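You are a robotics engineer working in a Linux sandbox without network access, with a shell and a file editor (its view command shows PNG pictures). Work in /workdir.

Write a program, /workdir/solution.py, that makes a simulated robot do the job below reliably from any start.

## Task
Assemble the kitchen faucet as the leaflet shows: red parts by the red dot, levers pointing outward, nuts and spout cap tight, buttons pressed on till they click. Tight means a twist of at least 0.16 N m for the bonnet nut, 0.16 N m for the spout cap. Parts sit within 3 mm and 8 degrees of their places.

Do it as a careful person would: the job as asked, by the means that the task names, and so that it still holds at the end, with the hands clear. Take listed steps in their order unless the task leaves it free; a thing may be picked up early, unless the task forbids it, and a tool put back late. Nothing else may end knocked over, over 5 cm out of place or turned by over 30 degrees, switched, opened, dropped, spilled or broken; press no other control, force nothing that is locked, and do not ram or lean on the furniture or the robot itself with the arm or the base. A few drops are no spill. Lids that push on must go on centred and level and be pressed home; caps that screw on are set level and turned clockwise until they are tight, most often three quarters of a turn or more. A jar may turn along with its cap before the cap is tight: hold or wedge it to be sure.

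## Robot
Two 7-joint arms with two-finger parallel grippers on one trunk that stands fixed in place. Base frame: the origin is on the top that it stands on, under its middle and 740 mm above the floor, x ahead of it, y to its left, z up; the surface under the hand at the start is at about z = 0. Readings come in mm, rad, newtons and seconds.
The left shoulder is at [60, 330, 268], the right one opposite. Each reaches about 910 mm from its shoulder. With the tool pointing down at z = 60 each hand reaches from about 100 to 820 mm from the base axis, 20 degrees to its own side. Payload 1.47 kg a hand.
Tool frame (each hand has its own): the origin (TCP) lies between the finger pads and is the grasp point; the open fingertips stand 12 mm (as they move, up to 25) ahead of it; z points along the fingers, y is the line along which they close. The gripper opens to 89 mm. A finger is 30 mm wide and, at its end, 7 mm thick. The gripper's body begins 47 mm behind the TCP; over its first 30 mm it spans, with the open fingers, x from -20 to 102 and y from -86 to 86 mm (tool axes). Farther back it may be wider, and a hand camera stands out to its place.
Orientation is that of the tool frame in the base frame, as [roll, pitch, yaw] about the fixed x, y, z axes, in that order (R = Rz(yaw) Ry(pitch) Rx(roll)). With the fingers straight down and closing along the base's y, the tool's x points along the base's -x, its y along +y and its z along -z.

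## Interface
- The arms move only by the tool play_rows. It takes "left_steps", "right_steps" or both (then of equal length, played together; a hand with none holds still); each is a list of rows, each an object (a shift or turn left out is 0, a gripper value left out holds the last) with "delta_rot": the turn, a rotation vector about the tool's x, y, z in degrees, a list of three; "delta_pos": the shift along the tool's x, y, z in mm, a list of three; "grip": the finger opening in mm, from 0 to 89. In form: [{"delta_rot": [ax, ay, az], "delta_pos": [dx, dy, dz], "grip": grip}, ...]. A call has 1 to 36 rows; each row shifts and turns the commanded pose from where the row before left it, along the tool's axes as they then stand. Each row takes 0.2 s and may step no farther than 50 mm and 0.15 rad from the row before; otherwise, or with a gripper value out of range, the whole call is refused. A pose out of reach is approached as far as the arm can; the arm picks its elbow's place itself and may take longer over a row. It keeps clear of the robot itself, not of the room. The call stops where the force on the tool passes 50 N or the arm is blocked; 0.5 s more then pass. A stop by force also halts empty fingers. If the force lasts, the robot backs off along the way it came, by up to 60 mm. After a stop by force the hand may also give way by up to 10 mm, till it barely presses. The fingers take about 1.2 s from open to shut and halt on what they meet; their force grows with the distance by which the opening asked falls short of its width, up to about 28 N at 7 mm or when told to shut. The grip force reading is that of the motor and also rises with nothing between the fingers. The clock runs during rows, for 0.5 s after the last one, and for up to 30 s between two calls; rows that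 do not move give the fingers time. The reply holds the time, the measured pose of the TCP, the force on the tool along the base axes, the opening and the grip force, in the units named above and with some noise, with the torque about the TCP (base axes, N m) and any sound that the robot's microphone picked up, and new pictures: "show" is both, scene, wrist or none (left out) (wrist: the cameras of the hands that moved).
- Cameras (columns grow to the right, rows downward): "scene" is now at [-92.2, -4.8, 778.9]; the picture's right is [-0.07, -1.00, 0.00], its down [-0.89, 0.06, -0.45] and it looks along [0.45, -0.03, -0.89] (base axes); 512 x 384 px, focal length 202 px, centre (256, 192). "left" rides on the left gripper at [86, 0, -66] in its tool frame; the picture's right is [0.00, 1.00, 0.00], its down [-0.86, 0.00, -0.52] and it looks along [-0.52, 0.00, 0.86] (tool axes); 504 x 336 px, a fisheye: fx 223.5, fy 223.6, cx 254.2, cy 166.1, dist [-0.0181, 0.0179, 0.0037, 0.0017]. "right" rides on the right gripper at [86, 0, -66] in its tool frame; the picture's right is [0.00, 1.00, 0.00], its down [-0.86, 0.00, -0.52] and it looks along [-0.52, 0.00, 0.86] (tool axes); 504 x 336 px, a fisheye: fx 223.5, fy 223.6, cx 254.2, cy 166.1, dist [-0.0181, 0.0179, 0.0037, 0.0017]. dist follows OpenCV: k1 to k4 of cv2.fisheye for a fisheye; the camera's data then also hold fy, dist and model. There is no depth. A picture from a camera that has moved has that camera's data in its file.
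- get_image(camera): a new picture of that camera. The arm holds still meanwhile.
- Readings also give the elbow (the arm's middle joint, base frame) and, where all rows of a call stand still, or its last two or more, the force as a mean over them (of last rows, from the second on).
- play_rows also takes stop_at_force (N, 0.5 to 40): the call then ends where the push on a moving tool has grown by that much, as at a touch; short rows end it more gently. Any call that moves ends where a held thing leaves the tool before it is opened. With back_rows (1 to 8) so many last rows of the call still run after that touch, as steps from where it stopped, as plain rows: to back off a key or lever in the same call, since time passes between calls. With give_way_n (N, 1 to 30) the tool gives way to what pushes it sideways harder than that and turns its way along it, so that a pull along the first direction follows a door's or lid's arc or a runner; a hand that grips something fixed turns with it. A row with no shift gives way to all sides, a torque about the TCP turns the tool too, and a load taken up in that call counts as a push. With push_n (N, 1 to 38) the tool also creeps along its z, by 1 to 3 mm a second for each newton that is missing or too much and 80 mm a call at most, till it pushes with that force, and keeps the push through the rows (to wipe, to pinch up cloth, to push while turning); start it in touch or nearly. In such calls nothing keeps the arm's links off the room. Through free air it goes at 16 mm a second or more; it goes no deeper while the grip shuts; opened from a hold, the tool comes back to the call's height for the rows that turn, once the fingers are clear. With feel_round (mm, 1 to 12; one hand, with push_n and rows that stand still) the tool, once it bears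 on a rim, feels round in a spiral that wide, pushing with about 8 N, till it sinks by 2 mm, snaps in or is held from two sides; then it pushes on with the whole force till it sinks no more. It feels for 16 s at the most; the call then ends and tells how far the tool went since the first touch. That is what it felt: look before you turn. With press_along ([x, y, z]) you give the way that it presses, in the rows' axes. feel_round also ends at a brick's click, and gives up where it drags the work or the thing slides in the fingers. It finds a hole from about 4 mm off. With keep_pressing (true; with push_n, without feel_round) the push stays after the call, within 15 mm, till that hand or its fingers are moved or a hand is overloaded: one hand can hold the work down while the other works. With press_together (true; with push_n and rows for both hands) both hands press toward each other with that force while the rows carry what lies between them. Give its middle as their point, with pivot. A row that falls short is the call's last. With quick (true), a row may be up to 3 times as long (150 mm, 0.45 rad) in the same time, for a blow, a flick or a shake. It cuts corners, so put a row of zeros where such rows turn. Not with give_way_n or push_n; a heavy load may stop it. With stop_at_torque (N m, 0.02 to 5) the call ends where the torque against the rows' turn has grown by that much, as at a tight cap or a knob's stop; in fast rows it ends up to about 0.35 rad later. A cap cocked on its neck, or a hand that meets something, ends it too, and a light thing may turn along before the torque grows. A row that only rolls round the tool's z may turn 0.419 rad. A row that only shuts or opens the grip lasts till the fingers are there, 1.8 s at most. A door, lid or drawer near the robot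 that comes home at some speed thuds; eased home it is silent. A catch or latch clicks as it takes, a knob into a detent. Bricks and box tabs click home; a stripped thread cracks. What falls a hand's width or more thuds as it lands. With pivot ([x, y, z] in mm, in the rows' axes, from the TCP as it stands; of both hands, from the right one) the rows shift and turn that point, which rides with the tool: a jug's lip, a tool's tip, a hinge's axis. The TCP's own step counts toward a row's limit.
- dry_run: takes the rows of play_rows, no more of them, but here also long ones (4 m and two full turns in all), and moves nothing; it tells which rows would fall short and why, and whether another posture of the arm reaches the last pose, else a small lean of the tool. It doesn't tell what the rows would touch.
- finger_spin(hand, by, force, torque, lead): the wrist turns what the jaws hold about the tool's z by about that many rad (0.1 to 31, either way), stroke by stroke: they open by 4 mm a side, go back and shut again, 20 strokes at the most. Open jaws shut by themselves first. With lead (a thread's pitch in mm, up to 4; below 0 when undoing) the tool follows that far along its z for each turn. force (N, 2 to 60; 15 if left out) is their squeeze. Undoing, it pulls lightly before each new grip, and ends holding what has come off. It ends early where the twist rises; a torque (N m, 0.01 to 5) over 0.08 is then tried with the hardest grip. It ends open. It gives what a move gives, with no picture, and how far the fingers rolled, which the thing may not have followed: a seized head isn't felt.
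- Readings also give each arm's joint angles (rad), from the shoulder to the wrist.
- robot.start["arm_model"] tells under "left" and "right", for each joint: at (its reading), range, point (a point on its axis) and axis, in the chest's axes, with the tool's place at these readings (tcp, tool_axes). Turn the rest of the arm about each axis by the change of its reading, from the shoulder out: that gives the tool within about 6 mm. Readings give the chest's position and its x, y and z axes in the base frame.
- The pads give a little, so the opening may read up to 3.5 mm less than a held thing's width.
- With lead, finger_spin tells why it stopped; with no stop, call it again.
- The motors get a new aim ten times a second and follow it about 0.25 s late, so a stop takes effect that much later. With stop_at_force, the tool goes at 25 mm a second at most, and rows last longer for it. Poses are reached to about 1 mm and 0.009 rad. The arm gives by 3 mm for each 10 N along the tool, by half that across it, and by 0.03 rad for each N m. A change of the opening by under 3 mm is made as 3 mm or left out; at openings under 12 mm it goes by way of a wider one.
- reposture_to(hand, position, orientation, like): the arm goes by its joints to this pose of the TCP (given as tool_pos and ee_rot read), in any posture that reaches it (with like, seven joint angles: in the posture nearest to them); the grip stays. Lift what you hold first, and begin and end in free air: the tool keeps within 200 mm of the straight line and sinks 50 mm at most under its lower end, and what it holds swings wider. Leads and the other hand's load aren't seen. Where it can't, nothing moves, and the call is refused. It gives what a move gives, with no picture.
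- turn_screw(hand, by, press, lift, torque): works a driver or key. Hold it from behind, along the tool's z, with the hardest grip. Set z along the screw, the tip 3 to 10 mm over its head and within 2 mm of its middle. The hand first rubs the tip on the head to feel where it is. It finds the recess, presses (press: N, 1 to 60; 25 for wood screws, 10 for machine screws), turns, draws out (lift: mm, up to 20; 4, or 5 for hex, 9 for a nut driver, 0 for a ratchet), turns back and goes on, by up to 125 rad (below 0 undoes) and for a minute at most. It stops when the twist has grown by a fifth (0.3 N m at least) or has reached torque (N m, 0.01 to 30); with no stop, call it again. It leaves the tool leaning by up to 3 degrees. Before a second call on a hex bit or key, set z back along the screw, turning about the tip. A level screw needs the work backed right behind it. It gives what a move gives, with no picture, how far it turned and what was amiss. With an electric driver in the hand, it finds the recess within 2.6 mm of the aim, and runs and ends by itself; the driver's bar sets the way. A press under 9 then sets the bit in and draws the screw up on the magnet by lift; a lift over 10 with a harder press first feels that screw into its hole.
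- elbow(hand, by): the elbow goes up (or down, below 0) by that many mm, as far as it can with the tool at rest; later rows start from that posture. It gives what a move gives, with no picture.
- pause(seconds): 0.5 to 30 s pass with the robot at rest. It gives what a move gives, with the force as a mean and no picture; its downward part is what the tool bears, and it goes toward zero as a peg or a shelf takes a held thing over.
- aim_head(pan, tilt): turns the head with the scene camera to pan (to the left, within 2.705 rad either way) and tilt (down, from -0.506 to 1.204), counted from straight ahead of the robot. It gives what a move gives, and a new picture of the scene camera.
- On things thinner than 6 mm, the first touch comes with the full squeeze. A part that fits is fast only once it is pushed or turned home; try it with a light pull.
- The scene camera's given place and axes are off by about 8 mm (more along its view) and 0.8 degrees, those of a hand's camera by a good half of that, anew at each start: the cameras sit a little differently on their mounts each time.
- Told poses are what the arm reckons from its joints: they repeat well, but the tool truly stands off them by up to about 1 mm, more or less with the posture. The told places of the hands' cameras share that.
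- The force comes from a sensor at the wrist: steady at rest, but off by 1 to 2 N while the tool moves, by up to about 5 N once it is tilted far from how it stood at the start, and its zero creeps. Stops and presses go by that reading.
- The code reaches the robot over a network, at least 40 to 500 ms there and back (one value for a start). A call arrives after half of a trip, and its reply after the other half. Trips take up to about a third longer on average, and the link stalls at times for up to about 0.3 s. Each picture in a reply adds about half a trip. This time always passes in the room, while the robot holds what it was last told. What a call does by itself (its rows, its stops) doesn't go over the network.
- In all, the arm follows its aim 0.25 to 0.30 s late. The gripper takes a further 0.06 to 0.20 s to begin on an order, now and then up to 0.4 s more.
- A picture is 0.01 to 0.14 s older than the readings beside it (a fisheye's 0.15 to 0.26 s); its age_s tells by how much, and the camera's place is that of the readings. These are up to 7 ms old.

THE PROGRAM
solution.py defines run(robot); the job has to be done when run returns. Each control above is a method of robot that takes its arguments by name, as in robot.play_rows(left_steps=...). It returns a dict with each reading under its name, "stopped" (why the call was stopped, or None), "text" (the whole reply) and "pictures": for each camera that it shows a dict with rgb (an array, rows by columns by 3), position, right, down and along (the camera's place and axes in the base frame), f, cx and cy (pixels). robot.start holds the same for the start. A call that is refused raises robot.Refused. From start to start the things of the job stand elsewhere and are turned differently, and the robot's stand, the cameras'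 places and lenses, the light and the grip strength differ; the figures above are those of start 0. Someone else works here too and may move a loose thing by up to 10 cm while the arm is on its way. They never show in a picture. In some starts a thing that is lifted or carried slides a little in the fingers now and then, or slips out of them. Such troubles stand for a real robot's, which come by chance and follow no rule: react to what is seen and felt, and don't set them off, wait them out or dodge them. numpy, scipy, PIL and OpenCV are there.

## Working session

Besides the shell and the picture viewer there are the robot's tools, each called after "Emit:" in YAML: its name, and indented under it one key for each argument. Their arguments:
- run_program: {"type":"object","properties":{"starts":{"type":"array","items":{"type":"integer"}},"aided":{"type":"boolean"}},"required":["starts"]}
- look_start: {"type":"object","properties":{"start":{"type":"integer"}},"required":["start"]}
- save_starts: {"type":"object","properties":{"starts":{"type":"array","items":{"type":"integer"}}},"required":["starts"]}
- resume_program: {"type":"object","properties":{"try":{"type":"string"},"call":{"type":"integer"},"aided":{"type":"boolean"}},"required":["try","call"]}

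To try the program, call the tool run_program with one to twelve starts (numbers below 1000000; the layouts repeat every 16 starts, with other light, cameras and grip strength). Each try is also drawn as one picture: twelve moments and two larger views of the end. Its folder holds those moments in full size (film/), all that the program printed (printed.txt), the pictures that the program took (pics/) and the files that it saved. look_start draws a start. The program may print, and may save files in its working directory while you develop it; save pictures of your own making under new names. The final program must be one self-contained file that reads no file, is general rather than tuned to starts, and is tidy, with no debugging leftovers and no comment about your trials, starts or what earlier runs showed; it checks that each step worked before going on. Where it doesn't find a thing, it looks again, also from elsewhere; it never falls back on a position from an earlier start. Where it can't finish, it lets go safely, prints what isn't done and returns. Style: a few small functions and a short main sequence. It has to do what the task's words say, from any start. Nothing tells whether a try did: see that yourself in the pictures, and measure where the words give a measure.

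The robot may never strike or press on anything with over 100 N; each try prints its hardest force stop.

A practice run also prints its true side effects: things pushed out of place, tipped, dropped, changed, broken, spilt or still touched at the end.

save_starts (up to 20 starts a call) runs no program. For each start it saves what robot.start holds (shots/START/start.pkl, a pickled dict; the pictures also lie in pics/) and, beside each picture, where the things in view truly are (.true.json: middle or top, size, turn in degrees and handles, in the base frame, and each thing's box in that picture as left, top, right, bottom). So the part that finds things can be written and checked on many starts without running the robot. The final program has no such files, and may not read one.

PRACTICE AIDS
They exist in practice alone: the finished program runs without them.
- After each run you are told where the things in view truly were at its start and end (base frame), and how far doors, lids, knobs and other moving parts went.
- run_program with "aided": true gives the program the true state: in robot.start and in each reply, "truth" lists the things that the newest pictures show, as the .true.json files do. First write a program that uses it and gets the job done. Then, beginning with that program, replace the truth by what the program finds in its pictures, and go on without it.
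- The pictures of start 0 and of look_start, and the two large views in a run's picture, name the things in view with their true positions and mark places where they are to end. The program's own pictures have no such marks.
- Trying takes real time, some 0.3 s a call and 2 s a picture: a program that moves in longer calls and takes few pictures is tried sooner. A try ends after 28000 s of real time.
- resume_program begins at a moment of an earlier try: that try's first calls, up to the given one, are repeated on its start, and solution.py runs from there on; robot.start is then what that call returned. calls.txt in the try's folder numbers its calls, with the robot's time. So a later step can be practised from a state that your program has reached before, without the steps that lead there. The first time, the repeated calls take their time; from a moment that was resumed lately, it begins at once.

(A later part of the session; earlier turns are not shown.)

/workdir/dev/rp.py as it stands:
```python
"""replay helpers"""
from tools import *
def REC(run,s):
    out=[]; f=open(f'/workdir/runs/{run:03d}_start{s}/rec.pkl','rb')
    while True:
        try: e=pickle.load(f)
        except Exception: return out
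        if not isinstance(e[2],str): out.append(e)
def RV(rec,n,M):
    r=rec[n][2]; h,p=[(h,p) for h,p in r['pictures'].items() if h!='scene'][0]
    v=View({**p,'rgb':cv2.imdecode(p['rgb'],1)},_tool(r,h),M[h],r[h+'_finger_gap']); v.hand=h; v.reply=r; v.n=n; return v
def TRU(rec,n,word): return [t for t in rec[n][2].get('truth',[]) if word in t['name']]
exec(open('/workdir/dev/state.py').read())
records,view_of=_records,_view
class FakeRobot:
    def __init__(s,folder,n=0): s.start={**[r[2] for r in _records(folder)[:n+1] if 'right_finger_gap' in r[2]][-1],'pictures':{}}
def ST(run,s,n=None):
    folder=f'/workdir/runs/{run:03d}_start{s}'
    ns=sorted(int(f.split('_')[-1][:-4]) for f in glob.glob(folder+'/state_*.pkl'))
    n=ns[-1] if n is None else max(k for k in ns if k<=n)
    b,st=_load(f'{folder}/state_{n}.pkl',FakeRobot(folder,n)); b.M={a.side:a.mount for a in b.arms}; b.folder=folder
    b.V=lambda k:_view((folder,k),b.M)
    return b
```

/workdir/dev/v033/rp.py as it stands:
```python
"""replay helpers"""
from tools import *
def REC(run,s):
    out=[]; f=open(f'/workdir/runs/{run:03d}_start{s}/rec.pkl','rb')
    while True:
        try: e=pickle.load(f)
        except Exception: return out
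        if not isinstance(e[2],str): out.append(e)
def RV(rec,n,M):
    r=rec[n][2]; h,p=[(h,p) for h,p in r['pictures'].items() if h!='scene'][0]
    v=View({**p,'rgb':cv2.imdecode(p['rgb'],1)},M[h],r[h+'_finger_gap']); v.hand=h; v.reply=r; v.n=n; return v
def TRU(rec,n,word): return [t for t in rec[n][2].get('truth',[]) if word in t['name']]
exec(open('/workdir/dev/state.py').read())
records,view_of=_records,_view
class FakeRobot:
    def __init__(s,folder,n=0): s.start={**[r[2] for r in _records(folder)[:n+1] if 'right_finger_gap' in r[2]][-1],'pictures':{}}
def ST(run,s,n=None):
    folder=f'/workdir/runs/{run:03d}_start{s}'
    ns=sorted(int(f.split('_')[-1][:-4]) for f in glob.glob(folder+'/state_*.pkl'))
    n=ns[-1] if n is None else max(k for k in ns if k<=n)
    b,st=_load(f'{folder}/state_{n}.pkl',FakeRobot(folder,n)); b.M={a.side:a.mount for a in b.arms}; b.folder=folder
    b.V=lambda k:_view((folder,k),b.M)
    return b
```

```bash
cd /workdir/dev; cat p6*.py
```

```text
# ---------------------------------------------------------------- the bench: what stands where

LOOKOUTS = (330, -55), (480, -30), (300, -5), (440, 5), (480, 35), (320, 35), (350, 62)
TABLE = (-20, -720), (720, 720)
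FLOORS = 0, 13, 46.4, 62.3


@lru_cache(30)
def tree_of(shape):
    return cKDTree(shape.points)


class Thing:
    """Something on the table, with the views that it was found in."""

    def __init__(self, shape, pose, kind=None, views=()):
        self.shape, self.pose, self.kind, self.views = shape, pose, kind, list(views)

    @property
    def middle(self):
        return place_of(self.pose, self.shape.middle)

    @property
    def points(self):
        return apply(self.pose, self.shape.points)

    @property
    def faces(self):
        return apply(self.pose, self.shape.faces)

    def distances(self, points):
        """How far each point is from this thing, up to 10 mm."""
        return tree_of(self.shape).query(apply(inv(self.pose), points), distance_upper_bound=10)[0]

    @property
    def odds(self):
        """A thing that stands upright is a little more likely than one that does not."""
        return 1.07 if lean_of(self.pose[:3, 2]) < 5 else 1


class Bench:
    """The arms and all that is known about the table.

    todo: the steps still to be done.
    unsure: the parts that have been handled since they were last seen.
    hints: faint sightings of parts that are missing.
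    bare: the first survey's views with the parts painted out, except for the kinds that were then unseen.
    tried, failures: the grasps that have been tried in the present step, and where they have left the parts.
    """

    def __init__(self, robot):
        self.robot, self.arms = robot, (Arm(robot, 'right'), Arm(robot, 'left'))
        self.trunk, self.faucet, self.red_side = Thing(TRUNK, np.eye(4)), None, 0
        self.fixtures, self.parts, self.fitted, self.views, self.surveys = [], [], {}, [], 0
        self.todo, self.unsure, self.hints, self.tried, self.failures = list(STEPS), [], [], [], []
        self.bare, self.unseen = [], []

    def things(self, *but):
        return [t for t in (self.trunk, self.faucet, *self.fixtures, *self.parts) if t and t not in but]

    def points(self, *but):
        return np.concatenate([t.points for t in self.things(*but)])

    def faces(self, near, *but):
        """The triangles of the things that may hide what lies at a point."""
        return [t.faces for t in self.things(*but) if norm(t.points[:, :2] - near[:2], axis=1).min() < 150]

    def seat(self, kind, side=0):
        """Where a part belongs, in the faucet's frame."""
        side *= self.red_side
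        return shift(0, side * SOCKET_Y, kind.seated) @ turn(z={SPOUT: 180, LEVER: 90 * side}.get(kind, 0))

    def add(self, step, pose):
        """Makes a fitted part, at that pose in the faucet's frame, a piece of the faucet."""
        self.fitted[step], self.faucet.shape = pose, FAUCET
        for (kind, _), T in self.fitted.items():
            self.faucet.shape = self.faucet.shape.joined(kind.shape, T)

    def missing(self):
        """A kind for each part that is still needed and has not been found."""
        kinds = [kind for kind, _ in self.todo]
        for part in self.parts:
            kinds.remove(part.kind)
        return kinds

    def travel(self, arm, goal, opening=None):
        """Takes the hand to the goal with the other arm out of the way; tells whether it got there."""
        def plan():
            return route(arm, goal, arm.boxes(max(arm.gap, opening or 0)), self.points())

        way = self.clear_way_for(arm) and (plan() or self.unwind(arm) and plan())
        if way and not arm.play(way, grip=opening) and arm.reply['stopped']:
            raise Trouble(f'the {arm.side} arm has been held up: {arm.reply["stopped"]}')
        return bool(way) and arm.miss(goal) < 15

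    def retreat(self, arm, bearing, height):
        """Takes the hand up to a place high above everything, as far as its posture allows."""
        goal = arm.unpolar(bearing, 370, height, 0, 0, 180)
        if arm.miss(goal) > 30:
            up = shift(z=np.clip(height - arm.pose[2, 3], 0, 150)) @ arm.pose
            arm.play(route(arm, goal, arm.boxes(arm.gap), self.points()) or line(arm.pose, up) + arm.arc(up, goal))
        return goal

    def unwind(self, arm):
        """Gives an arm a fresh posture if its joints have wound themselves up; tells whether they had."""
        wound = max(abs(arm.joints[[2, 4]])) > 35
        if wound:
            arm.reposture(self.retreat(arm, 0, 380))
        return wound

    def clear_way_for(self, arm):
        return self.park(self.arms[arm is self.arms[0]])

    def park(self, arm):
        """Takes the hand off to its own side; tells whether it is there."""
        return arm.miss(self.retreat(arm, 85 * arm.outward, 340)) < 150

    def overlook(self, arm, bearing, radius, height, yaw=0):
        """Takes a picture straight down from a place given about the shoulder; tells whether the hand got there."""
        eye = arm.base @ turn(z=bearing) @ shift(radius, 0, height) @ turn(z=180 + yaw)
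        there = self.travel(arm, eye @ turn(y=20) @ DOWN @ shift(*-EYE), opening=89)
        if there:
            self.views.append(arm.look())
        return there

    def survey(self):
        """Pictures of the whole table, from other places each time."""
        self.views, aside = [], (0, -1, 1)[self.surveys % 3]
        self.surveys += 1
        for arm, (radius, bearing) in product(self.arms, LOOKOUTS):
            self.overlook(arm, -arm.outward * (bearing + 12 * aside), radius, 350, 35 * aside)

    def peek(self, arm, point, height, roll):
        """Takes a picture with the hand over a point; tells whether it could get there."""
        T = arm.over(point, height, roll, (240, 650))
        there = arm.strain(T) < np.inf and clearance(T, hand_boxes(89), self.points()) > 20 and self.travel(arm, T, 89)
        if there:
            self.views.append(arm.look())
        return there

    def look_around(self, point):
        """Pictures of one place from close by: from above and from three sides."""
        self.views, spot = [], shift(*point)
        arms = sorted(self.arms, key=lambda arm: abs(arm.polar(spot)[1] - 400))
        any(self.overlook(arm, arm.polar(spot)[0], np.clip(arm.polar(spot)[1], 260, 560), 290) for arm in arms)
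        for roll in 70, 180, 290:
            any(self.peek(arm, point, height, roll) for arm in arms for height in (130, 175, 220))

    def rate(self, thing):
        """The merit and the tint of a thing in its views."""
        others = self.faces(thing.middle, thing)
        return np.array([judge(thing.shape, thing.pose, thing.views, others) for judge in (merit, tint)])

    def evidence(self, thing):
        """How much in its views speaks for a thing."""
        points = marks(thing.shape, thing.pose, thing.views, self.faces(thing.middle, thing))
        return (points - 0.25).sum() * thing.odds / max(len(thing.views), 3)

    def matched(self, thing):
        """The pose near its present one in which a thing fits its views best; if it lies, also turned by quarters."""
        shape, T, middle, views = thing.shape, thing.pose, thing.middle, thing.views
        others = self.faces(middle, thing)
        if thing.kind is SPOUT:
            return refine(shape, T, views, [3, 3, 3, 6, 6, 4], others=others)
        if T[2, 3] < 1 and lean_of(T[:3, 2]) < 1:
            return refine(shape, T, views, [3, 3, 0, 0, 0, 3], others=others)
        poses = [shift(*middle) @ turn(z=yaw) @ shift(*-middle) @ T for yaw in range(0, 360, 90 if abs(T[2, 2]) < 0.9 else 360)]
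        poses = [seek(shape, T, views, [2, 2, 1.5, 4, 4, 6], others=others) for T in poses]
        T = max(poses, key=lambda T: (marks(shape, T, views, others) - 0.25).sum())
        foot = apply(T, shape.points)[:, 2].min()
        return T if foot > 4 else refine(shape, shift(z=-foot) @ T, views, [2, 2, 0, 1, 1, 2], others=others, reaches=(2, 1.5))

    def possible(self, thing, seat):
        """Tells whether a thing could lie so: in its seat, or resting on something and in nothing else's place."""
        T, points = thing.pose, thing.points[::5]
        foot, others = points[:, 2].min(), self.things(*self.fixtures)
        under = np.array([[*thing.middle[:2], foot], [*T[:2, 3], foot]])
        if seat is not None and norm(T[:2, 3] - seat[:2, 3]) < 4 and foot > seat[2, 3] - 1:
            return True
        borne = foot < 5 or min(t.distances(under).min() for t in self.things()) < 8
        inside = np.min([t.distances(points[points[:, 2] > foot + 5]) for t in others], 0) < 4
        taken = thing.kind and any(norm(thing.middle - part.middle) < 15 for part in self.parts)
        return borne and inside.mean() < 0.2 and not taken

    def sightings(self, shape, peaks, least, tries, kind=None, seat=None, backdrop=()):
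        """The things of that shape that the views bear out at some of the peaks and the backdrop does not, the best first."""
        checked = []
        for _, T in sorted(peaks, key=lambda peak: -peak[0]):
            thing = Thing(shape, T, kind)
            middle = thing.middle
            if sum(norm(middle[:2] - t.middle[:2]) < 20 for t in checked) < 6 and self.possible(thing, seat):
                thing.views = nearest_views(self.views, middle, 5)
                if tint(shape, T, thing.views[:3]) > 0.6 * least[1] and not self.shows_in(backdrop, thing):
                    thing.pose = self.matched(thing)
                    checked.append(thing)
            if len(checked) == tries:
                break
        found = (t for t in checked if all(self.rate(t) > least) and self.possible(t, seat) and not self.shows_in(backdrop, t))
        return sorted(found, key=self.evidence, reverse=True)

    def shows_in(self, views, thing):
        """Tells whether other views bear a thing out nearly as well as its own."""
        views, others = nearest_views(views, thing.middle, 5), self.faces(thing.middle, thing)
        there = merit(thing.shape, thing.pose, views, others)
        return there > 0.15 and there > 0.5 * merit(thing.shape, thing.pose, thing.views, others)

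    def find_faucet(self):
        """Finds the faucet, and by it how the cameras truly sit on the hands."""
        for _, T in Overhead(self.views, *TABLE).peaks(FAUCET, [turn(z=yaw) for yaw in range(-90, 90, 3)], 1):
            T = calibrate(self.views, T)
            if merit(FAUCET, T, nearest_views(self.views, T[:3, 3], 5)) > 0.45:
                self.faucet = Thing(FAUCET, T)
                return
        raise Trouble('the faucet is not to be seen')

    def study_faucet(self):
        """Looks at the faucet closely with each hand: to calibrate the cameras finely, and to find the red dot."""
        for arm, (roll, y) in product(self.arms[::-1], ((60, 50), (140, -50), (220, 50), (300, -50))):
            self.peek(arm, place_of(self.faucet.pose, [0, y, 0]), 175, roll)
        pose = np.mean([calibrate([v for v in self.views if v.mount is arm.mount], self.faucet.pose) for arm in self.arms], 0)

        def redness(guess):
            dot = place_of(pose @ turn(z=guess[0]), np.multiply(DOT, [1, guess[1], 1]))
            rgb = np.array([sample(v.rgb, v.project(np.eye(4), dot[None]))[0] for v in nearest_views(self.views, dot, 5)])
            return np.median(rgb[:, 0] / (rgb[:, 1] + 10))

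        yaw, self.red_side = max(product((0, 180), (1, -1)), key=redness)
        self.faucet.pose = pose @ turn(z=yaw)

    def find_fixtures(self):
        self.fixtures = []
        overhead = Overhead(self.views, *TABLE, blind=[self.faucet.faces, self.trunk.faces])
        for shape in LEAFLET, RACK, STAND:
            peaks = overhead.peaks(shape, [turn(z=yaw) for yaw in range(-44, 45, 2)])
            self.fixtures += self.sightings(shape, peaks, (0.4, 0.3), tries=5)[:1]

    def find_parts(self, wanted):
        """Brings the list of parts up to date with a survey; if the wanted kind is not upright, looks for it from close by."""
        for part in list(self.parts):
            part.views = nearest_views(self.views, part.middle, 5)
            if self.rate(part)[0] < 0.75 * part.kind.least[0]:
                self.parts.remove(part)
        overhead = Overhead(self.views, *TABLE, blind=[t.faces for t in self.things(*self.parts) if t.shape not in (RACK, STAND)])
        for kind in sorted(self.missing(), key=lambda kind: (kind in CARTRIDGES.values(), kind is CAP, -kind.least[0])):
            rests = kind.rests(kind.upright, (0, 10) if kind is SPOUT else (0,))
            peaks = [peak for turns in rests for peak in overhead.peaks(kind.shape, turns)]
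            self.parts += self.sightings(kind.shape, peaks, kind.least, 6 + 2 * len(rests), kind)[:1]
        if wanted in self.missing():
            any(map(self.search_near, self.leads(wanted)))

    def backdrop(self, kind):
        """Views of the table without any part of that kind, if there are such."""
        return [] if kind in self.unseen else self.bare

    def search(self, kind, groups, low, high, seat=None, guesses=()):
        """Even faint sightings of a part in a patch of the table, however it lies; each group of views is searched."""
        rests = kind.rests(kind.upright + kind.fallen, FLOORS) + kind.rests([np.eye(4)], np.arange(kind.seated, kind.gate, 10))
        found = []
        for views in groups:
            overhead = Overhead(views, low, high, blind=[t.faces for t in self.things() if t.shape in (TRUNK, LEAFLET)])
            peaks = [(1, T) for T in guesses] + [peak for turns in rests for peak in overhead.peaks(kind.shape, turns, 15)]
            found += self.sightings(kind.shape, peaks, np.multiply(kind.least, (0.45, 0.8)), 18, kind, seat, self.backdrop(kind))
        return sorted(found, key=self.evidence, reverse=True)

    def leads(self, kind):
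        """The likeliest few sightings, far apart, of a part that the survey does not show clearly."""
        leads, known = [], [part.faces for part in self.parts]
        for thing in self.search(kind, [[view.news(self.backdrop(kind)).without(known) for view in self.views]], *TABLE):
            if all(norm(thing.middle - lead.middle) > 90 for lead in leads):
                leads.append(thing)
        return leads[:3]

    def likeliest(self, things):
        """Of things sorted by their evidence, the one that shows most crisply among the better ones."""
        def crisp(thing):
            others = self.faces(thing.middle)
            return thing.odds ** 0.5 * sum(crispness(thing.shape, thing.pose, view, others) for view in thing.views)

        least = 0.5 * self.evidence(things[0])
        return max(things[:1] + [thing for thing in things[1:16] if self.evidence(thing) > least], key=crisp)

    def search_near(self, guess, seat=None):
        """Looks for a part around where it is guessed to be; tells whether it clearly is there."""
        def misleads(thing):
            return sum(norm(thing.middle - place) < 8 for place in self.failures) >= 3 and self.evidence(thing) < 35

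        kind, point = guess.kind, guess.middle
        self.look_around(point)
        found = self.search(kind, [self.views[:1], self.views], point[:2] - 160, point[:2] + 160, seat, [guess.pose])
        self.hints += found[:1]
        clear = [thing for thing in found if not misleads(thing)]
        if clear and self.rate(clear[0])[0] > 0.8 * kind.least[0]:
            self.parts.append(self.likeliest(clear))
            return True
        return False

    def locate(self, kind, seat):
        """The loose part of that kind that is nearest to the seat; first looks for whatever has got lost."""
        def of_kind(things):
            return [thing for thing in things if thing.kind is kind]

        self.hints, lost = [], False
        while self.unsure:
            part = self.unsure[-1]
            self.parts = [other for other in self.parts if other is not part]
            self.failures.append(part.middle)
            lost |= not self.search_near(part, seat if part.kind is kind else None)
            self.unsure.pop()
        for attempt in range(3):
            if lost and not attempt or not of_kind(self.parts):
                self.survey()
                self.find_fixtures()
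                self.find_parts(kind)
            if not of_kind(self.parts):
                self.parts += sorted(of_kind(self.hints), key=self.evidence)[-1:]
        if not of_kind(self.parts):
            raise Hopeless(f'no {kind.name} is to be seen')
        return min(of_kind(self.parts), key=lambda part: norm(part.middle - seat[:3, 3]))
```

```bash
cd /workdir/dev; cat p7*.py
```

```text
# ---------------------------------------------------------------- taking a part

Grasp = namedtuple('Grasp', 'arm handle square grip opening')  # grip: the tool's pose in the part's frame


def seatings(kind, seat):
    """The poses in which a part of that kind sits right."""
    return [seat @ turn(z=yaw) for yaw in range(0, 360, kind.period or 15)]


def repeats(earlier, arm, tool, within=40):
    """How many of the earlier tool poses, each with its arm, are much like this one."""
    return sum(a is arm and norm(T[:2, 3] - tool[:2, 3]) < within and norm(untwist(inv(T) @ tool)[3:]) < 17 for a, T in earlier)


def effort(bench, part, seat, grasp):
    """What it costs to come at the part from that side, and to go on to the seat or to stand it up."""
    arm, kind, tool = grasp.arm, part.kind, part.pose @ grasp.grip
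    cost = arm.strain(tool) + 10 * repeats(bench.tried, arm, tool) + 2 * sum(a is arm for a, _ in bench.tried)
    if grasp.square:
        return cost + min(20, *(arm.strain(T @ grasp.grip) for T in seatings(kind, seat)[::1 if kind.period else 3]))
    lean = lean_of(-(kind.rest @ grasp.grip)[:3, 2])
    rank = 30 if grasp.handle is kind.handles[-1] else min(kind.handles.index(grasp.handle), 3)
    return cost + 25 + rank + lean / 5 + np.clip(lean - 60, 0, 30) / 2


def grips(kind, grasp):
    """The grasp's grip, shifted so that the pads get hold of the handle in various ways; each with a cost."""
    (low, high), width = grasp.handle.band, grasp.handle.width
    enough = 7 if kind.period else max(7, width / 3)  # a wide, round part twists out of a shallow grip
    x, _, z = apply(inv(grasp.grip) @ grasp.handle.at, np.linspace([0, 0, low], [0, 0, high], 10)).T
    shifts = product(np.arange(-18, 19, 1.5), [0]) if grasp.square else product(range(-18, 19, 3), range(-6, 9, 2))
    for aside, depth in np.add(list(shifts), [0, z.max()]):
        contact = (high - low) * np.clip(np.minimum(13 - abs(x + aside), depth + 2 - z) / 4, 0, 1).mean()
        grip = grasp.grip @ shift(-aside, 0, depth - fingertip(width))
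        if contact >= 3:
            drop = np.clip(1.5 - lowest(kind.rest @ grip, hand_boxes(width)), 0, 10)
            yield abs(aside) / (2 if grasp.square else 6) + max(0, enough - contact) + drop, grip


def room_for(part, grip, width, points):
    """The room that the fingers have on their way in, and the best opening for it."""
    tool, found = part.pose @ grip, [(0, 0)]
    for opening in width + 9, min(width + 18, 89):
        boxes = hand_boxes(opening) - [[0, 0, 60], [0, 0, 0]]
        if lowest(tool, boxes) < 1 or clearance(grip, boxes, part.shape.points, 1) < 0.2:
            continue
        room = clearance(tool, boxes, points, (opening - width) / 2)
        if room < 1.5:
            break
        found.append((clearance(shift(z=part.kind.holder) @ tool, boxes, points, room), opening))
    return max(found)


def worked_out(bench, part, grasp):
    """The best grip of that direction for which there is room, as (cost, grasp); the cost is infinite if there is none."""
    width, points, best = grasp.handle.width, bench.points(part), (np.inf, None)
    points = points[norm(points - place_of(part.pose @ grasp.grip, [0, 0, -140]), axis=1) < 240]
    for cost, grip in sorted(grips(part.kind, grasp), key=lambda f: f[0]):
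        if cost < best[0] and lowest(part.pose @ grip, hand_boxes(width)) > 1:
            room, opening = room_for(part, grip, width, points)
            cost += 1.5 * max(0, 7 - room)
            if room > 1.5 and cost < best[0] and clearance(grip, hand_boxes(width + 4), part.shape.points, 1) > 0.2:
                best = cost, grasp._replace(grip=grip, opening=opening)
    if best[1]:
        eye = place_of(hover(part.pose @ best[1].grip, width), EYE)
        faces = np.concatenate([part.faces[:0], *bench.faces(part.middle, part)])
        return best[0] + 8 * hidden(eye, part.points[::20], faces).mean(), best[1]
    return best


def grasps(bench, part, seat):
    """The ways to take the part, the best first. A square one holds it as it can be fitted."""
    queue = []
    for handle in part.kind.handles:
        for yaw, lean, arm in product(handle.yaws, range(-180, 180, 10), bench.arms):
            grip = handle.at @ shift(z=np.mean(handle.band)) @ turn(z=yaw) @ turn(y=lean) @ DOWN
            if (part.pose @ grip)[2, 2] < -0.45:
                grasp = Grasp(arm, handle, lean == 0 and handle is part.kind.handles[0], grip, None)
                heappush(queue, (effort(bench, part, seat, grasp), len(queue), grasp))
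    while queue and queue[0][0] < np.inf:
        cost, index, grasp = heappop(queue)
        if grasp.opening:
            yield grasp
        else:
            more, grasp = worked_out(bench, part, grasp)
            heappush(queue, (cost + more, index, grasp))


def approach(bench, part, seat):
    """Brings an open hand over the part; returns the grasp that it is set for."""
    refused = []
    for grasp in grasps(bench, part, seat):
        arm, tool = grasp.arm, part.pose @ grasp.grip
        over = hover(tool, grasp.handle.width)
        if len(refused) == 40:
            break
        if not repeats(refused, arm, tool):
            if bench.clear_way_for(arm) and arm.miss(over) > 60:
                bench.unwind(arm)
            if arm.reaches(arm.arc(arm.pose, shift(z=80) @ over) + [over, tool]) and bench.travel(arm, over, grasp.opening):
                bench.tried.append((arm, tool))
                return grasp
            refused.append((arm, tool))
    raise Trouble(f'no way to take the {part.kind.name}')


def sight(bench, arm, part):
    """Looks at the part from close by, and corrects its pose; tells whether it was about where it was thought to be."""
    kind, T, view, others = part.kind, part.pose, arm.look(), bench.faces(part.middle, part)
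    tilted = kind is SPOUT or lean_of(T[:3, 2]) > 10
    if tilted:
        part.views = [view] + part.views[:4]
        T = bench.matched(part)
    T = seek(kind.shape, T, [view], [3, 3, 0, 0, 0, 2 if tilted else 4 * (kind.period in (60, 360))], others=others)
    if kind.period == 180 and not tilted:
        yaws = np.arange(0, 180, 10)
        wave = [merit(kind.shape, T @ turn(z=yaw), [view], others) for yaw in yaws] @ np.exp(4j * np.radians(yaws))
        T = T @ turn(z=np.angle(wave, deg=True) / 4)
    if kind is LEVER and not tilted:
        T = max((T @ turn(z=yaw) for yaw in range(0, 360, 6)), key=lambda T: marks(kind.shape, T, [view], others).sum())
        T = refine(kind.shape, T, [view], [1, 1, 0, 0, 0, 2], others=others)
    if merit(kind.shape, T, [view], others) < 0.55 * kind.least[0] or tint(kind.shape, T, [view], others) < 0.7 * kind.least[1]:
        raise Trouble(f'the {kind.name} is not where it was')
    change, part.pose = untwist(inv(part.pose) @ T), T
    return norm(change[:3]) < 5 and norm(change[3:]) < 10


def close_on(arm, kind, width, square=True):
    """Shuts the fingers; where they catch a part with flats by its corners, tries again a little further round."""
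    start, way = arm.pose, np.sign(arm.polar(arm.pose)[5] - 180)
    arm.squeeze(width)
    for angle in (22, -22, 45) if square and kind.period in (60, 180) else ():
        if width + 1 < arm.gap < width * 1.15 + 4:
            arm.grip(width + 14)
            arm.move(start @ turn(z=way * angle))
            arm.squeeze(width)
    if abs(arm.gap - width + 1) > (2.8 if square else 5):
        raise Trouble(f'the fingers have no proper hold on the {kind.name}')


def take(bench, part, seat):
    """Shuts a hand on the part; returns the grasp."""
    bench.unsure.append(part)
    for _ in range(3):
        grasp = approach(bench, part, seat)
        if sight(bench, grasp.arm, part):
            break
        bench.tried.pop()
    arm, tool = grasp.arm, part.pose @ grasp.grip
    arm.move(hover(tool, grasp.handle.width) @ shift(z=12))
    for _ in range(3):
        if arm.miss(tool) > 1.5:
            arm.move(tool, 5, stop_at_force=8)
    if arm.miss(tool) > 3:
        raise Trouble(f'the fingers did not get round the {part.kind.name}')
    off = (inv(arm.pose) @ tool)[:3, 3]
    close_on(arm, part.kind, grasp.handle.width, grasp.square)
    bench.parts.remove(part)
    arm.load, arm.held, arm.held_gap = part, shift(off[0], 0, off[2]) @ inv(grasp.grip), arm.gap
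    return grasp


def check_hold(arm, view):
    """Corrects the held part's pose in the tool frame by a picture; it may have slid."""
    shape, T, yaw = arm.load.shape, view.tool @ arm.held, 1.5 * (arm.load.kind is LEVER)
    pinch = view.tool @ shift(z=fingertip(arm.gap) - 5)
    steady = refine(shape, T, [view], [0.8, 0.2, 0.2, 0, 0.5, yaw], pinch, reaches=(2.5, 2, 1.5))
    slid = seek(shape, T, [view], [5, 0, 5, 0, 6, yaw], pinch)
    doubt = 0.05 + 0.01 * norm(slid[:3, 3] - steady[:3, 3])
    arm.held = inv(view.tool) @ (slid if merit(shape, slid, [view]) > max(merit(shape, steady, [view]), 0.33) + doubt else steady)


def lift(arm):
    """Raises the part that the hand has shut on, and sees how it is held."""
    up = shift(z=arm.load.kind.holder) @ arm.pose
    way = line(arm.pose, up, 15) + line(up, up @ shift(z=arm.load.kind.holder - 45), 15)
    arm.play(way if arm.reaches(way) else line(arm.pose, arm.pose @ shift(z=-55), 15))
    view, shape = arm.look(), arm.load.shape
    if arm.load.kind.period == 180:
        arm.held = max((arm.held, arm.held @ turn(z=90)), key=lambda T: merit(shape, view.tool @ T, [view]))
    check_hold(arm, view)


def set_down_poses(arm):
    """Tool poses that stand the held part on the table at the origin, or come near to that; each with a cost."""
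    upright = arm.load.kind.rest @ inv(arm.held)
    hinge = unit(np.cross(upright[:3, 2], [0, 0, -1]))
    for tilt in np.arange(0, lean_of(-upright[:3, 2]) + 1, 8):
        tool = resting(arm.load.shape, turn(*hinge * tilt) @ arm.load.kind.rest) @ inv(arm.held)
        drop = max(0, 1.5 - min(lowest(tool, hand_boxes(gap)) for gap in (arm.gap, arm.gap + 14)))
        if drop < 12 and lean_of(-tool[:3, 2]) < 62:
            yield tilt / 2 + drop, shift(z=drop) @ tool


def free_spots(bench, arm):
    """Tool poses that set the held part down clear of the finished faucet, and handy for its seat; the best first."""
    faucet, points, found = bench.faucet.pose, bench.points(), []
    around = cKDTree(np.concatenate([points, apply(faucet @ bench.seat(SPOUT), SPOUT.shape.points)])[:, :2])
    seat = faucet @ bench.seat(*next(step for step in bench.todo if step[0] is arm.load.kind))
    for radius, bearing in product((280, 350, 420, 490), range(-60, 61, 10)):
        spot = arm.base @ turn(z=bearing) @ shift(radius)
        onward = min(30, *(sum(a.strain(a.over(T[:3, 3], 100)) for T in (spot, seat)) for a in bench.arms))
        for (cost, tool), yaw in product(islice(set_down_poses(arm), 3), range(0, 360, 30)):
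            T = spot @ turn(z=yaw) @ tool
            part = apply(T @ arm.held, arm.load.shape.points[::30])[:, :2]
            room, away = around.query(part)[0].min(), abs(part - faucet[:2, 3]).max(0)
            if room > 40 and all(away < (260, 520)):
                found.append((cost + onward + arm.strain(T) + max(0, 90 - room) / 4 + norm(away) / 100 + arm.miss(T) / 150, T))
    boxes = arm.boxes(arm.gap + 14)
    return (T for cost, T in sorted(found, key=lambda f: f[0]) if cost < np.inf and clearance(T, boxes, points) > 25)


def put_down(bench, arm):
    """Lowers the held part onto a free spot, or else where the hand is."""
    refused = []
    for T in free_spots(bench, arm):
        if not repeats(refused, arm, T, 150):
            if len(refused) == 25 or bench.travel(arm, shift(z=40) @ T):
                break
            refused.append((arm, T))
    hand = min(lowest(arm.pose, hand_boxes(gap)) for gap in (arm.gap, arm.gap + 14))
    arm.move(shift(z=-min(arm.load.points[:, 2].min() + 2, hand - 1.5)) @ arm.pose, 3, stop_at_force=5)


def let_go(bench):
    """Empties the hands, and draws them back from a part that they were at."""
    for arm in bench.arms:
        if arm.load:
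            put_down(bench, arm)
        if arm.load or bench.unsure and arm.pose[2, 3] < 200:
            arm.release()
            arm.move(hover(arm.pose, arm.gap), 15)


def obstacle(bench, part, seat):
    """A loose part that has to be moved first, because it hems the part in or the spout would stand over it."""
    def best(thing):
        return next(grasps(bench, thing, seat), None)

    others = sorted((p for p in bench.parts if p is not part), key=lambda p: norm(p.middle - part.middle))
    if not best(part):
        others = [p for p in others if norm(p.middle - part.middle) < 150]
    elif part.kind is SPOUT:
        pose, part.pose = part.pose, seat
        others = [p for p in others if norm(p.middle - part.middle) < 250 and not getattr(best(p), 'square', False)]
        part.pose = pose
    else:
        return None
    return next(filter(best, others), None)
```

```bash
cd /workdir/dev; cat p8*.py; cat suffix.py
```

```text
# ---------------------------------------------------------------- fitting a part

TWISTS = 0.25, 0.25, 0.21, 0.18
PITCH, THREAD = 1.6, 4.3
DROOP, DRAG, PLAY = 4.0, 2.5, 4.0
ATTEMPTS = 16


def sits(part, seat):
    off = inv(seat) @ part.pose
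    return (norm(off[:2, 3]) < 3 and -THREAD - 3 < off[2, 3] < 2.5 and lean_of(off[:3, 2]) < 10
            and (part.kind.period != 360 or abs(heading(off[:, 0])) < 10))


def faucet_in(bench, views, others=()):
    """The faucet's pose as these very views show it."""
    return refine(bench.faucet.shape, bench.faucet.pose, views, [1.5, 1.5, 0.7, 0, 0, 0.2], others=others)


def aim(bench, arm, seat):
    """Lines the held part up over its seat by sight; returns the tool's pose at the seat."""
    kind = arm.load.kind
    for _ in range(4):
        view = arm.look()
        check_hold(arm, view)
        goal = faucet_in(bench, [view], [arm.load.faces]) @ seat @ inv(arm.held)
        over = shift(z=kind.clear - kind.seated) @ goal
        error = untwist(inv(arm.pose) @ over)
        if norm(error[:2]) < 0.6 and norm(error[3:]) < 1:
            break
        arm.move(over)
    return goal


def lower(arm, goal):
    """Lets the part down onto its seat, feeling for the way in where it catches; tells whether it got there."""
    kind = arm.load.kind
    short = 4.5 * (kind is RING)
    gate, end = shift(z=kind.gate - kind.seated + 4) @ goal, shift(z=short or -2.5) @ goal
    if arm.move(gate, 5, stop_at_force=6):
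        arm.move(end, 2.5, stop_at_force=6)
    for _ in range(2):
        if arm.pose[2, 3] - goal[2, 3] > short + 2.2:
            arm.play([arm.pose] * 3, push_n=8, feel_round=4)
    return arm.pose[2, 3] - goal[2, 3] <= short + 2.2


def bring(bench, arm, seat):
    """Carries the held part over its seat; returns the way to sit in it that the hand is turned for."""
    kind, points = arm.load.kind, bench.points(bench.faucet)

    def tool(T):
        return bench.faucet.pose @ T @ inv(arm.held)

    def cost(T):
        return arm.strain(tool(T)) + abs(arm.polar(tool(T))[5] - 290) / 5 * (kind in (NUT, CAP))

    for T in sorted(seatings(kind, seat), key=cost):
        if (cost(T) < np.inf and clearance(tool(T), hand_boxes(kind.width + 14), points) > 8
                and bench.travel(arm, shift(z=kind.clear - kind.seated) @ tool(T))):
            return T
    raise Trouble(f'no way to bring the {kind.name} to its seat')


def insert(bench, arm, seat):
    """Sets the held part in its seat; a keyed one that does not go in is tried a quarter turn further round."""
    kind = arm.load.kind
    for _ in range(3):
        goal = aim(bench, arm, bring(bench, arm, seat))
        if lower(arm, goal):
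            return
        arm.move(shift(z=kind.clear - kind.seated + goal[2, 3] - arm.pose[2, 3]) @ arm.pose, 10)
        arm.held = arm.held @ turn(z=90 * (kind.period == 180))
    raise Trouble(f'the {kind.name} does not go in')


def plumb(arm, axis, height):
    """The tool pointing straight down along a vertical axis, and turned about it as it is now."""
    return shift(*axis[:2], height) @ turn(z=heading(-arm.pose[:3, 0])) @ DOWN


def roll(arm, angle, lead=0.0, **options):
    """Turns the hand about its own axis, clockwise from above, following a thread of that lead."""
    count = int(abs(angle) / 23.5) + 1
    step = shift(z=lead * angle / 360 / count) @ turn(z=angle / count)
    return arm.play([arm.pose @ np.linalg.matrix_power(step, i + 1) for i in range(count)], **options)


def press(arm, top, opening, force):
    """Presses on a part's top with the fingertips; returns how far above that point they came to rest."""
    touch = plumb(arm, top, top[2] + fingertip(opening))
    arm.move(shift(z=9) @ touch)
    arm.grip(opening)
    arm.move(shift(z=-3 - 0.35 * force) @ touch, 1, stop_at_force=force)
    height = arm.pose[2, 3] - touch[2, 3]
    arm.move(shift(z=9) @ touch)
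    return height


def screw(arm, kind, top):
    """Runs the nut or cap down its thread in long strokes, tightens it, and feels that it has come right down."""
    def regrip(angle):
        height = arm.pose[2, 3]
        arm.release()
        roll(arm, angle)
        arm.move(plumb(arm, top, height))
        close_on(arm, kind, kind.width)

    if norm(arm.pose[:2, 3] - top[:2]) > 2 or lean_of(-arm.pose[:3, 2]) > 2:
        regrip(0)
    left = 990
    while left > 0:
        stroke = min(left, arm.polar(arm.pose)[5] - 45)
        left = left - stroke if roll(arm, stroke, PITCH, stop_at_torque=0.1) else 0
        regrip(-60 * ((315 - arm.polar(arm.pose)[5]) // 60))
    for torque in TWISTS:
        arm.call('finger_spin', hand=arm.side, by=4.0, force=60, torque=torque, lead=PITCH)
        if 'rose to the torque' in (arm.reply['stopped'] or ''):
            break
    else:
        raise Trouble(f'the {kind.name} does not get tight')
    if abs(press(arm, top, 20 * (kind is NUT), 4)) > 2.5:
        raise Trouble(f'the {kind.name} has not come down its thread')


def click(arm, kind, top):
    """Lets the button go and presses it home."""
    arm.release()
    for force in 30, 40, 40:
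        press(arm, top, 0, force)
        if arm.snapped:
            return
    raise Trouble(f'the {kind.name} does not click')


def inspect(bench, arm, kind, seat):
    """Lets go, rises, and makes sure by sight that the part is in its seat; returns its pose on the faucet."""
    arm.release()
    arm.move(shift(z=max(30, kind.clear + 30 - arm.pose[2, 3])) @ arm.pose, 15)
    arm.grip(70)
    views, droop = [arm.look()], DROOP * (kind.period == 360)
    for again in False, True:
        if again:
            bench.look_around(place_of(bench.faucet.pose, seat[:3, 3]))
            views += bench.views
        faucet = faucet_in(bench, views)
        others, spread = [apply(faucet, bench.faucet.shape.faces)], [0.4, 0.4, 0.7, 0, droop / 2, {60: 15, 360: 3}.get(kind.period, 0)]
        T = seek(kind.shape, faucet @ seat @ turn(y=droop), views, spread, faucet @ seat, others)
        if merit(kind.shape, T, views, others) > 0.3:
            return inv(faucet) @ T
    raise Trouble(f'the {kind.name} is not in its seat')


def swivel_spout(bench):
    """Sets the spout a little short of straight, as the cap will drag it on; the fingers close loosely on its nose."""
    pose = bench.seat(SPOUT) @ turn(z=DRAG) @ turn(y=DROOP)
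    tools = [bench.faucet.pose @ shift(*place_of(pose, [150, PLAY, 90])) @ turn(z=DRAG + yaw) @ DOWN for yaw in (0, 180)]
    for arm, tool in sorted(product(bench.arms, tools), key=lambda pair: pair[0].strain(pair[1])):
        if bench.travel(arm, shift(z=40) @ tool, opening=80):
            if arm.move(tool, 5, stop_at_force=8):
                arm.grip(25)
                arm.grip(60)
                bench.add((SPOUT, 0), pose)
            arm.move(shift(z=40) @ tool)
            break
    return True


def fit(bench):
    """One try at the next step; tells whether it is done. A part that cannot be fitted as it is held stays in the hand."""
    kind, seat = bench.todo[0][0], bench.seat(*bench.todo[0])
    place = bench.faucet.pose @ seat
    part = bench.locate(kind, place)
    grasp = take(bench, obstacle(bench, part, place) or part, place)
    arm, ready = grasp.arm, grasp.square and grasp.arm.load is part
    if not (ready and sits(part, place)):
        lift(arm)
        if not ready or lean_of(-arm.held[:3, 2]) > 10:
            return False
        insert(bench, arm, seat)
    seat = shift(z=-THREAD if kind in (NUT, CAP) else -(kind in BUTTONS.values())) @ seat
    top = np.r_[part.pose[:2, 3], seat[2, 3] + kind.height]
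    if kind in (NUT, CAP):
        screw(arm, kind, top)
    if kind in BUTTONS.values():
        click(arm, kind, top)
    bench.add(bench.todo[0], inspect(bench, arm, kind, seat))
    bench.unsure.remove(part)
    return True


# ---------------------------------------------------------------- the job


def explore(bench):
    bench.survey()
    first = list(bench.views)
    bench.find_faucet()
    bench.find_fixtures()
    bench.study_faucet()
    bench.find_parts(SPOUT)
    bench.bare, bench.unseen = [view.without([part.faces for part in bench.parts]) for view in first], bench.missing()
    return True


def withdraw(bench):
    return all([bench.park(arm) for arm in bench.arms])


def persist(bench, action):
    """Tries an action, with empty hands each time, until it works out; tells whether it did."""
    bench.tried, bench.failures, bench.surveys = [], [], 0
    for arm in bench.arms:
        arm.snapped = False
    for _ in range(ATTEMPTS):
        try:
            let_go(bench)
            if action(bench):
                return True
        except Hopeless as trouble:
            print(trouble)
            break
        except (Trouble, bench.robot.Refused) as trouble:
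            print(trouble)
    return False


def assemble(bench):
    while bench.todo and persist(bench, fit):
        kind, _ = bench.todo.pop(0)
        print('fitted:', kind.name)
        if kind is SPOUT:
            persist(bench, swivel_spout)
        if kind is CAP:
            bench.add((SPOUT, 0), bench.seat(SPOUT))  # the cap has drawn the spout level


def run(robot):
    bench = Bench(robot)
    if persist(bench, explore):
        assemble(bench)
    persist(bench, withdraw)
    if bench.todo:
        print('not done:', ', '.join(kind.name for kind, _ in bench.todo))


# ======================================================================== dev harness
import pickle as _pk, time as _tm, sys as _sys, traceback as _tb, os as _os, resource as _rs
np.set_printoptions(precision=1, suppress=True, linewidth=220)
_LOG = None
_TAP = None


def log(*a):
    if _LOG:
        _LOG.write(" ".join(map(str, a)) + "\n"); _LOG.flush()


class _Tap:
    def __init__(s, robot):
        s.r, s.start, s.Refused, s.n, s.last, s.truth = robot, robot.start, robot.Refused, 0, robot.start, {}
        s.rec = open('rec.pkl', 'wb')
        s.keep('start', {}, robot.start)

    def keep(s, name, kw, rep):
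        r = dict(rep)
        r['pictures'] = {k: {**p, 'rgb': cv2.imencode('.png', p['rgb'])[1]} for k, p in rep.get('pictures', {}).items() if k != 'scene' or s.n}
        _pk.dump((name, kw, r), s.rec); s.rec.flush()

    def __getattr__(s, name):
        def call(**kw):
            f, names = _sys._getframe(1), []
            while f:
                if f.f_code.co_name not in ('call', 'play', '<genexpr>', 'wrapped', 'run', '_run', '<module>', '<listcomp>', '<lambda>', '_tagged_look', '_resume', 'assemble') and 'solution' in f.f_code.co_filename + 'solution' * (f.f_globals is globals()): names.append(f.f_code.co_name)
                f = f.f_back
            try:
                rep = getattr(s.r, name)(**kw)
            except s.Refused as e:
                log('REFUSED', name, e); _pk.dump((name, kw, str(e)), s.rec); raise
            s.n += 1
            s.keep(name, kw, rep)
            side = kw.get('hand') or ('left' if 'left_steps' in kw else 'right')
            opts = {k: v for k, v in kw.items() if 'steps' not in k and k != 'hand'}
            where = '>'.join(names[:3][::-1])
            if name == 'dry_run':
                if 'every row is in reach' not in rep['text']: log(f'   #{s.n} dry {side[0]} {where}: {rep["text"][:260]!r}')
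                return rep
            s.last = rep
            if side + '_tool_pos' not in rep:
                log(f'#{s.n} {name} {opts}'); return rep
            extra = [l for l in rep['text'].split('\n') if not l.startswith(('left_', 'right_', 'time_s', 'chest', 'head pan', 'left joints', 'right joints')) and l.strip()]
            rows = kw.get(side + '_steps', [])
            e = rep[side + '_ee_rot']
            log(f'#{s.n} t={rep["time_s"]:.0f} {side[0].upper()} {where} {name if name != "play_rows" else len(rows)} {opts or ""} p={np.array(rep[side + "_tool_pos"])} yaw={np.degrees(e[2]):.0f} '
                f'F={np.array(rep[side + "_ft_force"])} Tz={rep[side + "_torque"][2]} g={rep[side + "_finger_gap"]}', ' | '.join(extra)[:330])
            return rep
        return call


def _truth(name, near):
    name = {'red': 'hot', 'blue': 'cold'}.get(name.split()[0], '') + ' ' + name.split()[-1]
    T = [t for t in _TAP.last.get('truth', []) if all(w in t['name'] for w in name.split())]
    if not T:
        return ''
    t = min(T, key=lambda t: norm(np.array(t['centre']) - near))
    return f'truth {t["centre"]} yaw {t.get("yaw")} tilt {t.get("tilt")} err {near - t["centre"]}'


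def _say(kind, T):
    m = place_of(T, kind.shape.middle)
    return f'{kind.name} at {m} yaw {heading(T[:3, 0]):.0f} lean {lean_of(T[:3, 2]):.0f} ' + _truth(kind.name, m)


def _wrap(owner, name, after=None, before=None):
    space = globals() if owner is None else None
    if (space is not None and name not in space) or (space is None and not hasattr(owner, name)):
        return
    f = space[name] if space is not None else getattr(owner, name)

    def wrapped(*a, **k):
        t = _tm.process_time()
        if before: before(*a, **k)
        r = f(*a, **k)
        try:
            log(f'  = {name} [{_tm.process_time() - t:.1f}s]', after(r, *a, **k) if after else '')
        except Exception as e:
            log('  = ', name, 'log failed', repr(e))
        return r
    if space is not None: space[name] = wrapped
    else: setattr(owner, name, wrapped)


exec(open('/workdir/dev/state.py').read())
exec(open('/workdir/dev/hooks.py').read())
exec(open('/workdir/dev/exper.py').read())
_run = run


def run(robot):
    global _LOG, _TAP
    _LOG = open('log.txt', 'w')
    _TAP = _Tap(robot)
    try:
        if robot.start['time_s'] > 1:
            _resume(_TAP)
        else:
            (_experiment() or _run)(_TAP)
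    except Exception:
        log(_tb.format_exc()); print(_tb.format_exc()[-900:])
    print('cpu', round(_tm.process_time()), 'mem', _rs.getrusage(0).ru_maxrss // 1024, 'calls', _TAP.n)
```

```bash
cd /workdir/dev; cat t57.py; sleep 500; wc -l b0.txt b1.txt; grep -h WRONG b0.txt b1.txt | cut -c1-250
```

```text
"""runs the close search on the episodes; caches the candidates"""
from episodes import *
tag,part,parts=sys.argv[1],int(sys.argv[2]),int(sys.argv[3])
E=pickle.load(open('episodes.pkl','rb'))
def setup(e):
    run,s=re.search(r'(\d+)_start(\d+)',e['folder']).groups()
    records.__defaults__[0].keys()-{e['folder']} and records.__defaults__[0].clear()
    b=ST(int(run),int(s),e['state']); kind=KINDS[e['kind']]
    guess=[p for p in b.unsure if p.kind is kind and norm(p.middle[:2]-e['c'])<5]
    b.parts=[p for p in b.parts if not (p in b.unsure or p.kind is kind and norm(p.middle[:2]-e['c'])<30)]
    b.views=[b.V(k) for k in e['ks']]
    seat=b.faucet.pose@b.seat(*b.todo[0]) if b.todo[0][0] is kind else None
    return b,kind,guess,seat
def right(kind,T,truth):
    m,lean=place_of(T,kind.shape.middle),lean_of(T[:3,2])
    for t in truth:
        d=abs(lean-t['tilt'])
        if kind is RING: d=min(d,abs(180-lean-t['tilt']))
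        if norm(m-t['centre'])<(14 if kind is SPOUT else 6) and d<20: return True
    return False
if __name__=='__main__':
    out={}
    for i,e in list(enumerate(E))[len(E)*part//parts:len(E)*(part+1)//parts]:
        try: b,kind,guess,seat=setup(e)
        except Exception as x: print(i,'setup failed',repr(x)); continue
        t0=time.time(); found=b.search(kind,[b.views[:1],b.views],e['c']-160,e['c']+160,seat,[g.pose for g in guess])
        out[i]=[t.pose for t in found]
        best=b.likeliest(found) if found and b.rate(found[0])[0]>0.8*kind.least[0] else None
        print(i,os.path.basename(e['folder']),e['ks'][0],kind.name,[(t['centre'],t['tilt']) for t in e['truth']],'OK' if (right(kind,best.pose,e['truth']) if best else not e['truth']) else 'WRONG',
              best and (best.middle.round(1).tolist(),round(lean_of(best.pose[:3,2])),round(b.evidence(best))),f'{time.time()-t0:.0f}s',flush=True)
        pickle.dump(out,open(f'cand_{tag}_{part}.pkl','wb'))
  24 b0.txt
  27 b1.txt
  51 total
19 024_start14 431 lever [([351.0, -25.0, 8.0], 0)] WRONG ([340.8, 23.2, 7.7], 0, 23) 50s
22 024_start14 684 lever [([401.0, 128.0, 109.0], 3)] WRONG None 58s
23 024_start14 744 lever [([401.0, 128.0, 109.0], 3), ([351.0, -25.0, 8.0], 0)] WRONG ([444.9, 47.1, 13.8], 94, 8) 51s
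```

```bash
cd /workdir/dev; ls -t *.txt | head; grep -h WRONG a0.txt a1.txt 2>/dev/null | cut -c1-200; cat episodes.py | head -50
```

```text
b1.txt
b0.txt
o2.txt
o1.txt
resume.txt
mon.txt
"""collects the close searches of aided runs, with the truth"""
from rp import *
import re,os
KINDS={k.name:k for k,_ in STEPS}
def tname(name): return ({'red':'hot','blue':'cold'}.get(name.split()[0],'')+' '+name.split()[-1]).split()
def collect():
    out=[]
    for folder in sorted(glob.glob('/workdir/runs/0[2-9][0-9]_start*')):
        if not os.path.exists(folder+'/log.txt') or not glob.glob(folder+'/state_*'): continue
        state,ks=None,[]
        for x in open(folder+'/log.txt'):
            m=re.match(r'=+ FIT .* after call (\d+)',x)
            if m: state=int(m[1])
            if x.startswith('#') and "'show'" in x and 'look_around' in x:
                if 'overlook' in x: ks=[]
                ks.append(int(x[1:].split()[0]))
            m=re.match(r'  = search \[.*?\] (.*?) \[(.*?)\] \[(.*?)\] views (\d+)',x)
            if m and state is not None and int(m[4])<=4 and ks:
                lo,hi=(np.array(m[i].split(),float) for i in (2,3)); c=(lo+hi)/2; ks=ks[-int(m[4]):]
                rec=records(folder); T=[t for k in ks for t in rec[k][2].get('truth',[]) if all(w in t['name'] for w in tname(m[1]))]
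                T=[t for t in T if max(abs(np.array(t['centre'][:2])-c))<160]
                T=list({tuple(np.round(np.array(t['centre'])/8)):t for t in T}.values())
                if 'truth' in rec[ks[0]][2]: out.append(dict(folder=folder,state=state,ks=list(ks),kind=m[1],c=c,truth=T))
                ks=[]
        records.__defaults__[0].clear()
    return out
if __name__=='__main__':
    E=collect(); pickle.dump(E,open('episodes.pkl','wb')); print(len(E))
    from collections import Counter
    print(Counter((e['kind'],tuple(sorted(int(round(t['tilt']/45)*45) for t in e['truth']))) for e in E).most_common())
```

```bash
cd /workdir/dev; wc -l o1.txt o2.txt; grep -h WRONG o1.txt o2.txt | cut -c1-200; sleep 540
```

```text
   75 o1.txt
   75 o2.txt
  150 total
```

```bash
cd /workdir/dev; while pgrep -f t57.py >/dev/null; do sleep 20; done; wc -l b0.txt b1.txt
```

```text
Still running in the background as job /tmp/bash_jobs.1000/e6f351a0de93 (pid 13825).
```

```bash
kill -- -$(cat /tmp/bash_jobs.1000/e6f351a0de93/pid); cd /workdir/dev; wc -l b0.txt b1.txt; grep -h WRONG b0.txt b1.txt | cut -c1-220
```

```text
   71 b0.txt
   90 b1.txt
  161 total
19 024_start14 431 lever [([351.0, -25.0, 8.0], 0)] WRONG ([340.8, 23.2, 7.7], 0, 23) 50s
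22 024_start14 684 lever [([401.0, 128.0, 109.0], 3)] WRONG None 58s
23 024_start14 744 lever [([401.0, 128.0, 109.0], 3), ([351.0, -25.0, 8.0], 0)] WRONG ([444.9, 47.1, 13.8], 94, 8) 51s
24 024_start14 760 lever [([401.0, 128.0, 109.0], 3), ([351.0, -25.0, 8.0], 0)] WRONG None 50s
27 024_start14 844 lever [] WRONG ([680.7, -214.8, 15.9], 92, 15) 44s
28 024_start14 878 lever [] WRONG ([609.8, -219.4, 14.6], 93, 21) 44s
29 024_start14 909 lever [] WRONG ([692.5, -213.5, 13.5], 91, 9) 24s
31 024_start14 1007 lever [([401.0, 128.0, 109.0], 3)] WRONG ([403.0, 135.8, 119.2], 8, 16) 63s
34 024_start14 1058 lever [([401.0, 128.0, 109.0], 3)] WRONG None 59s
```

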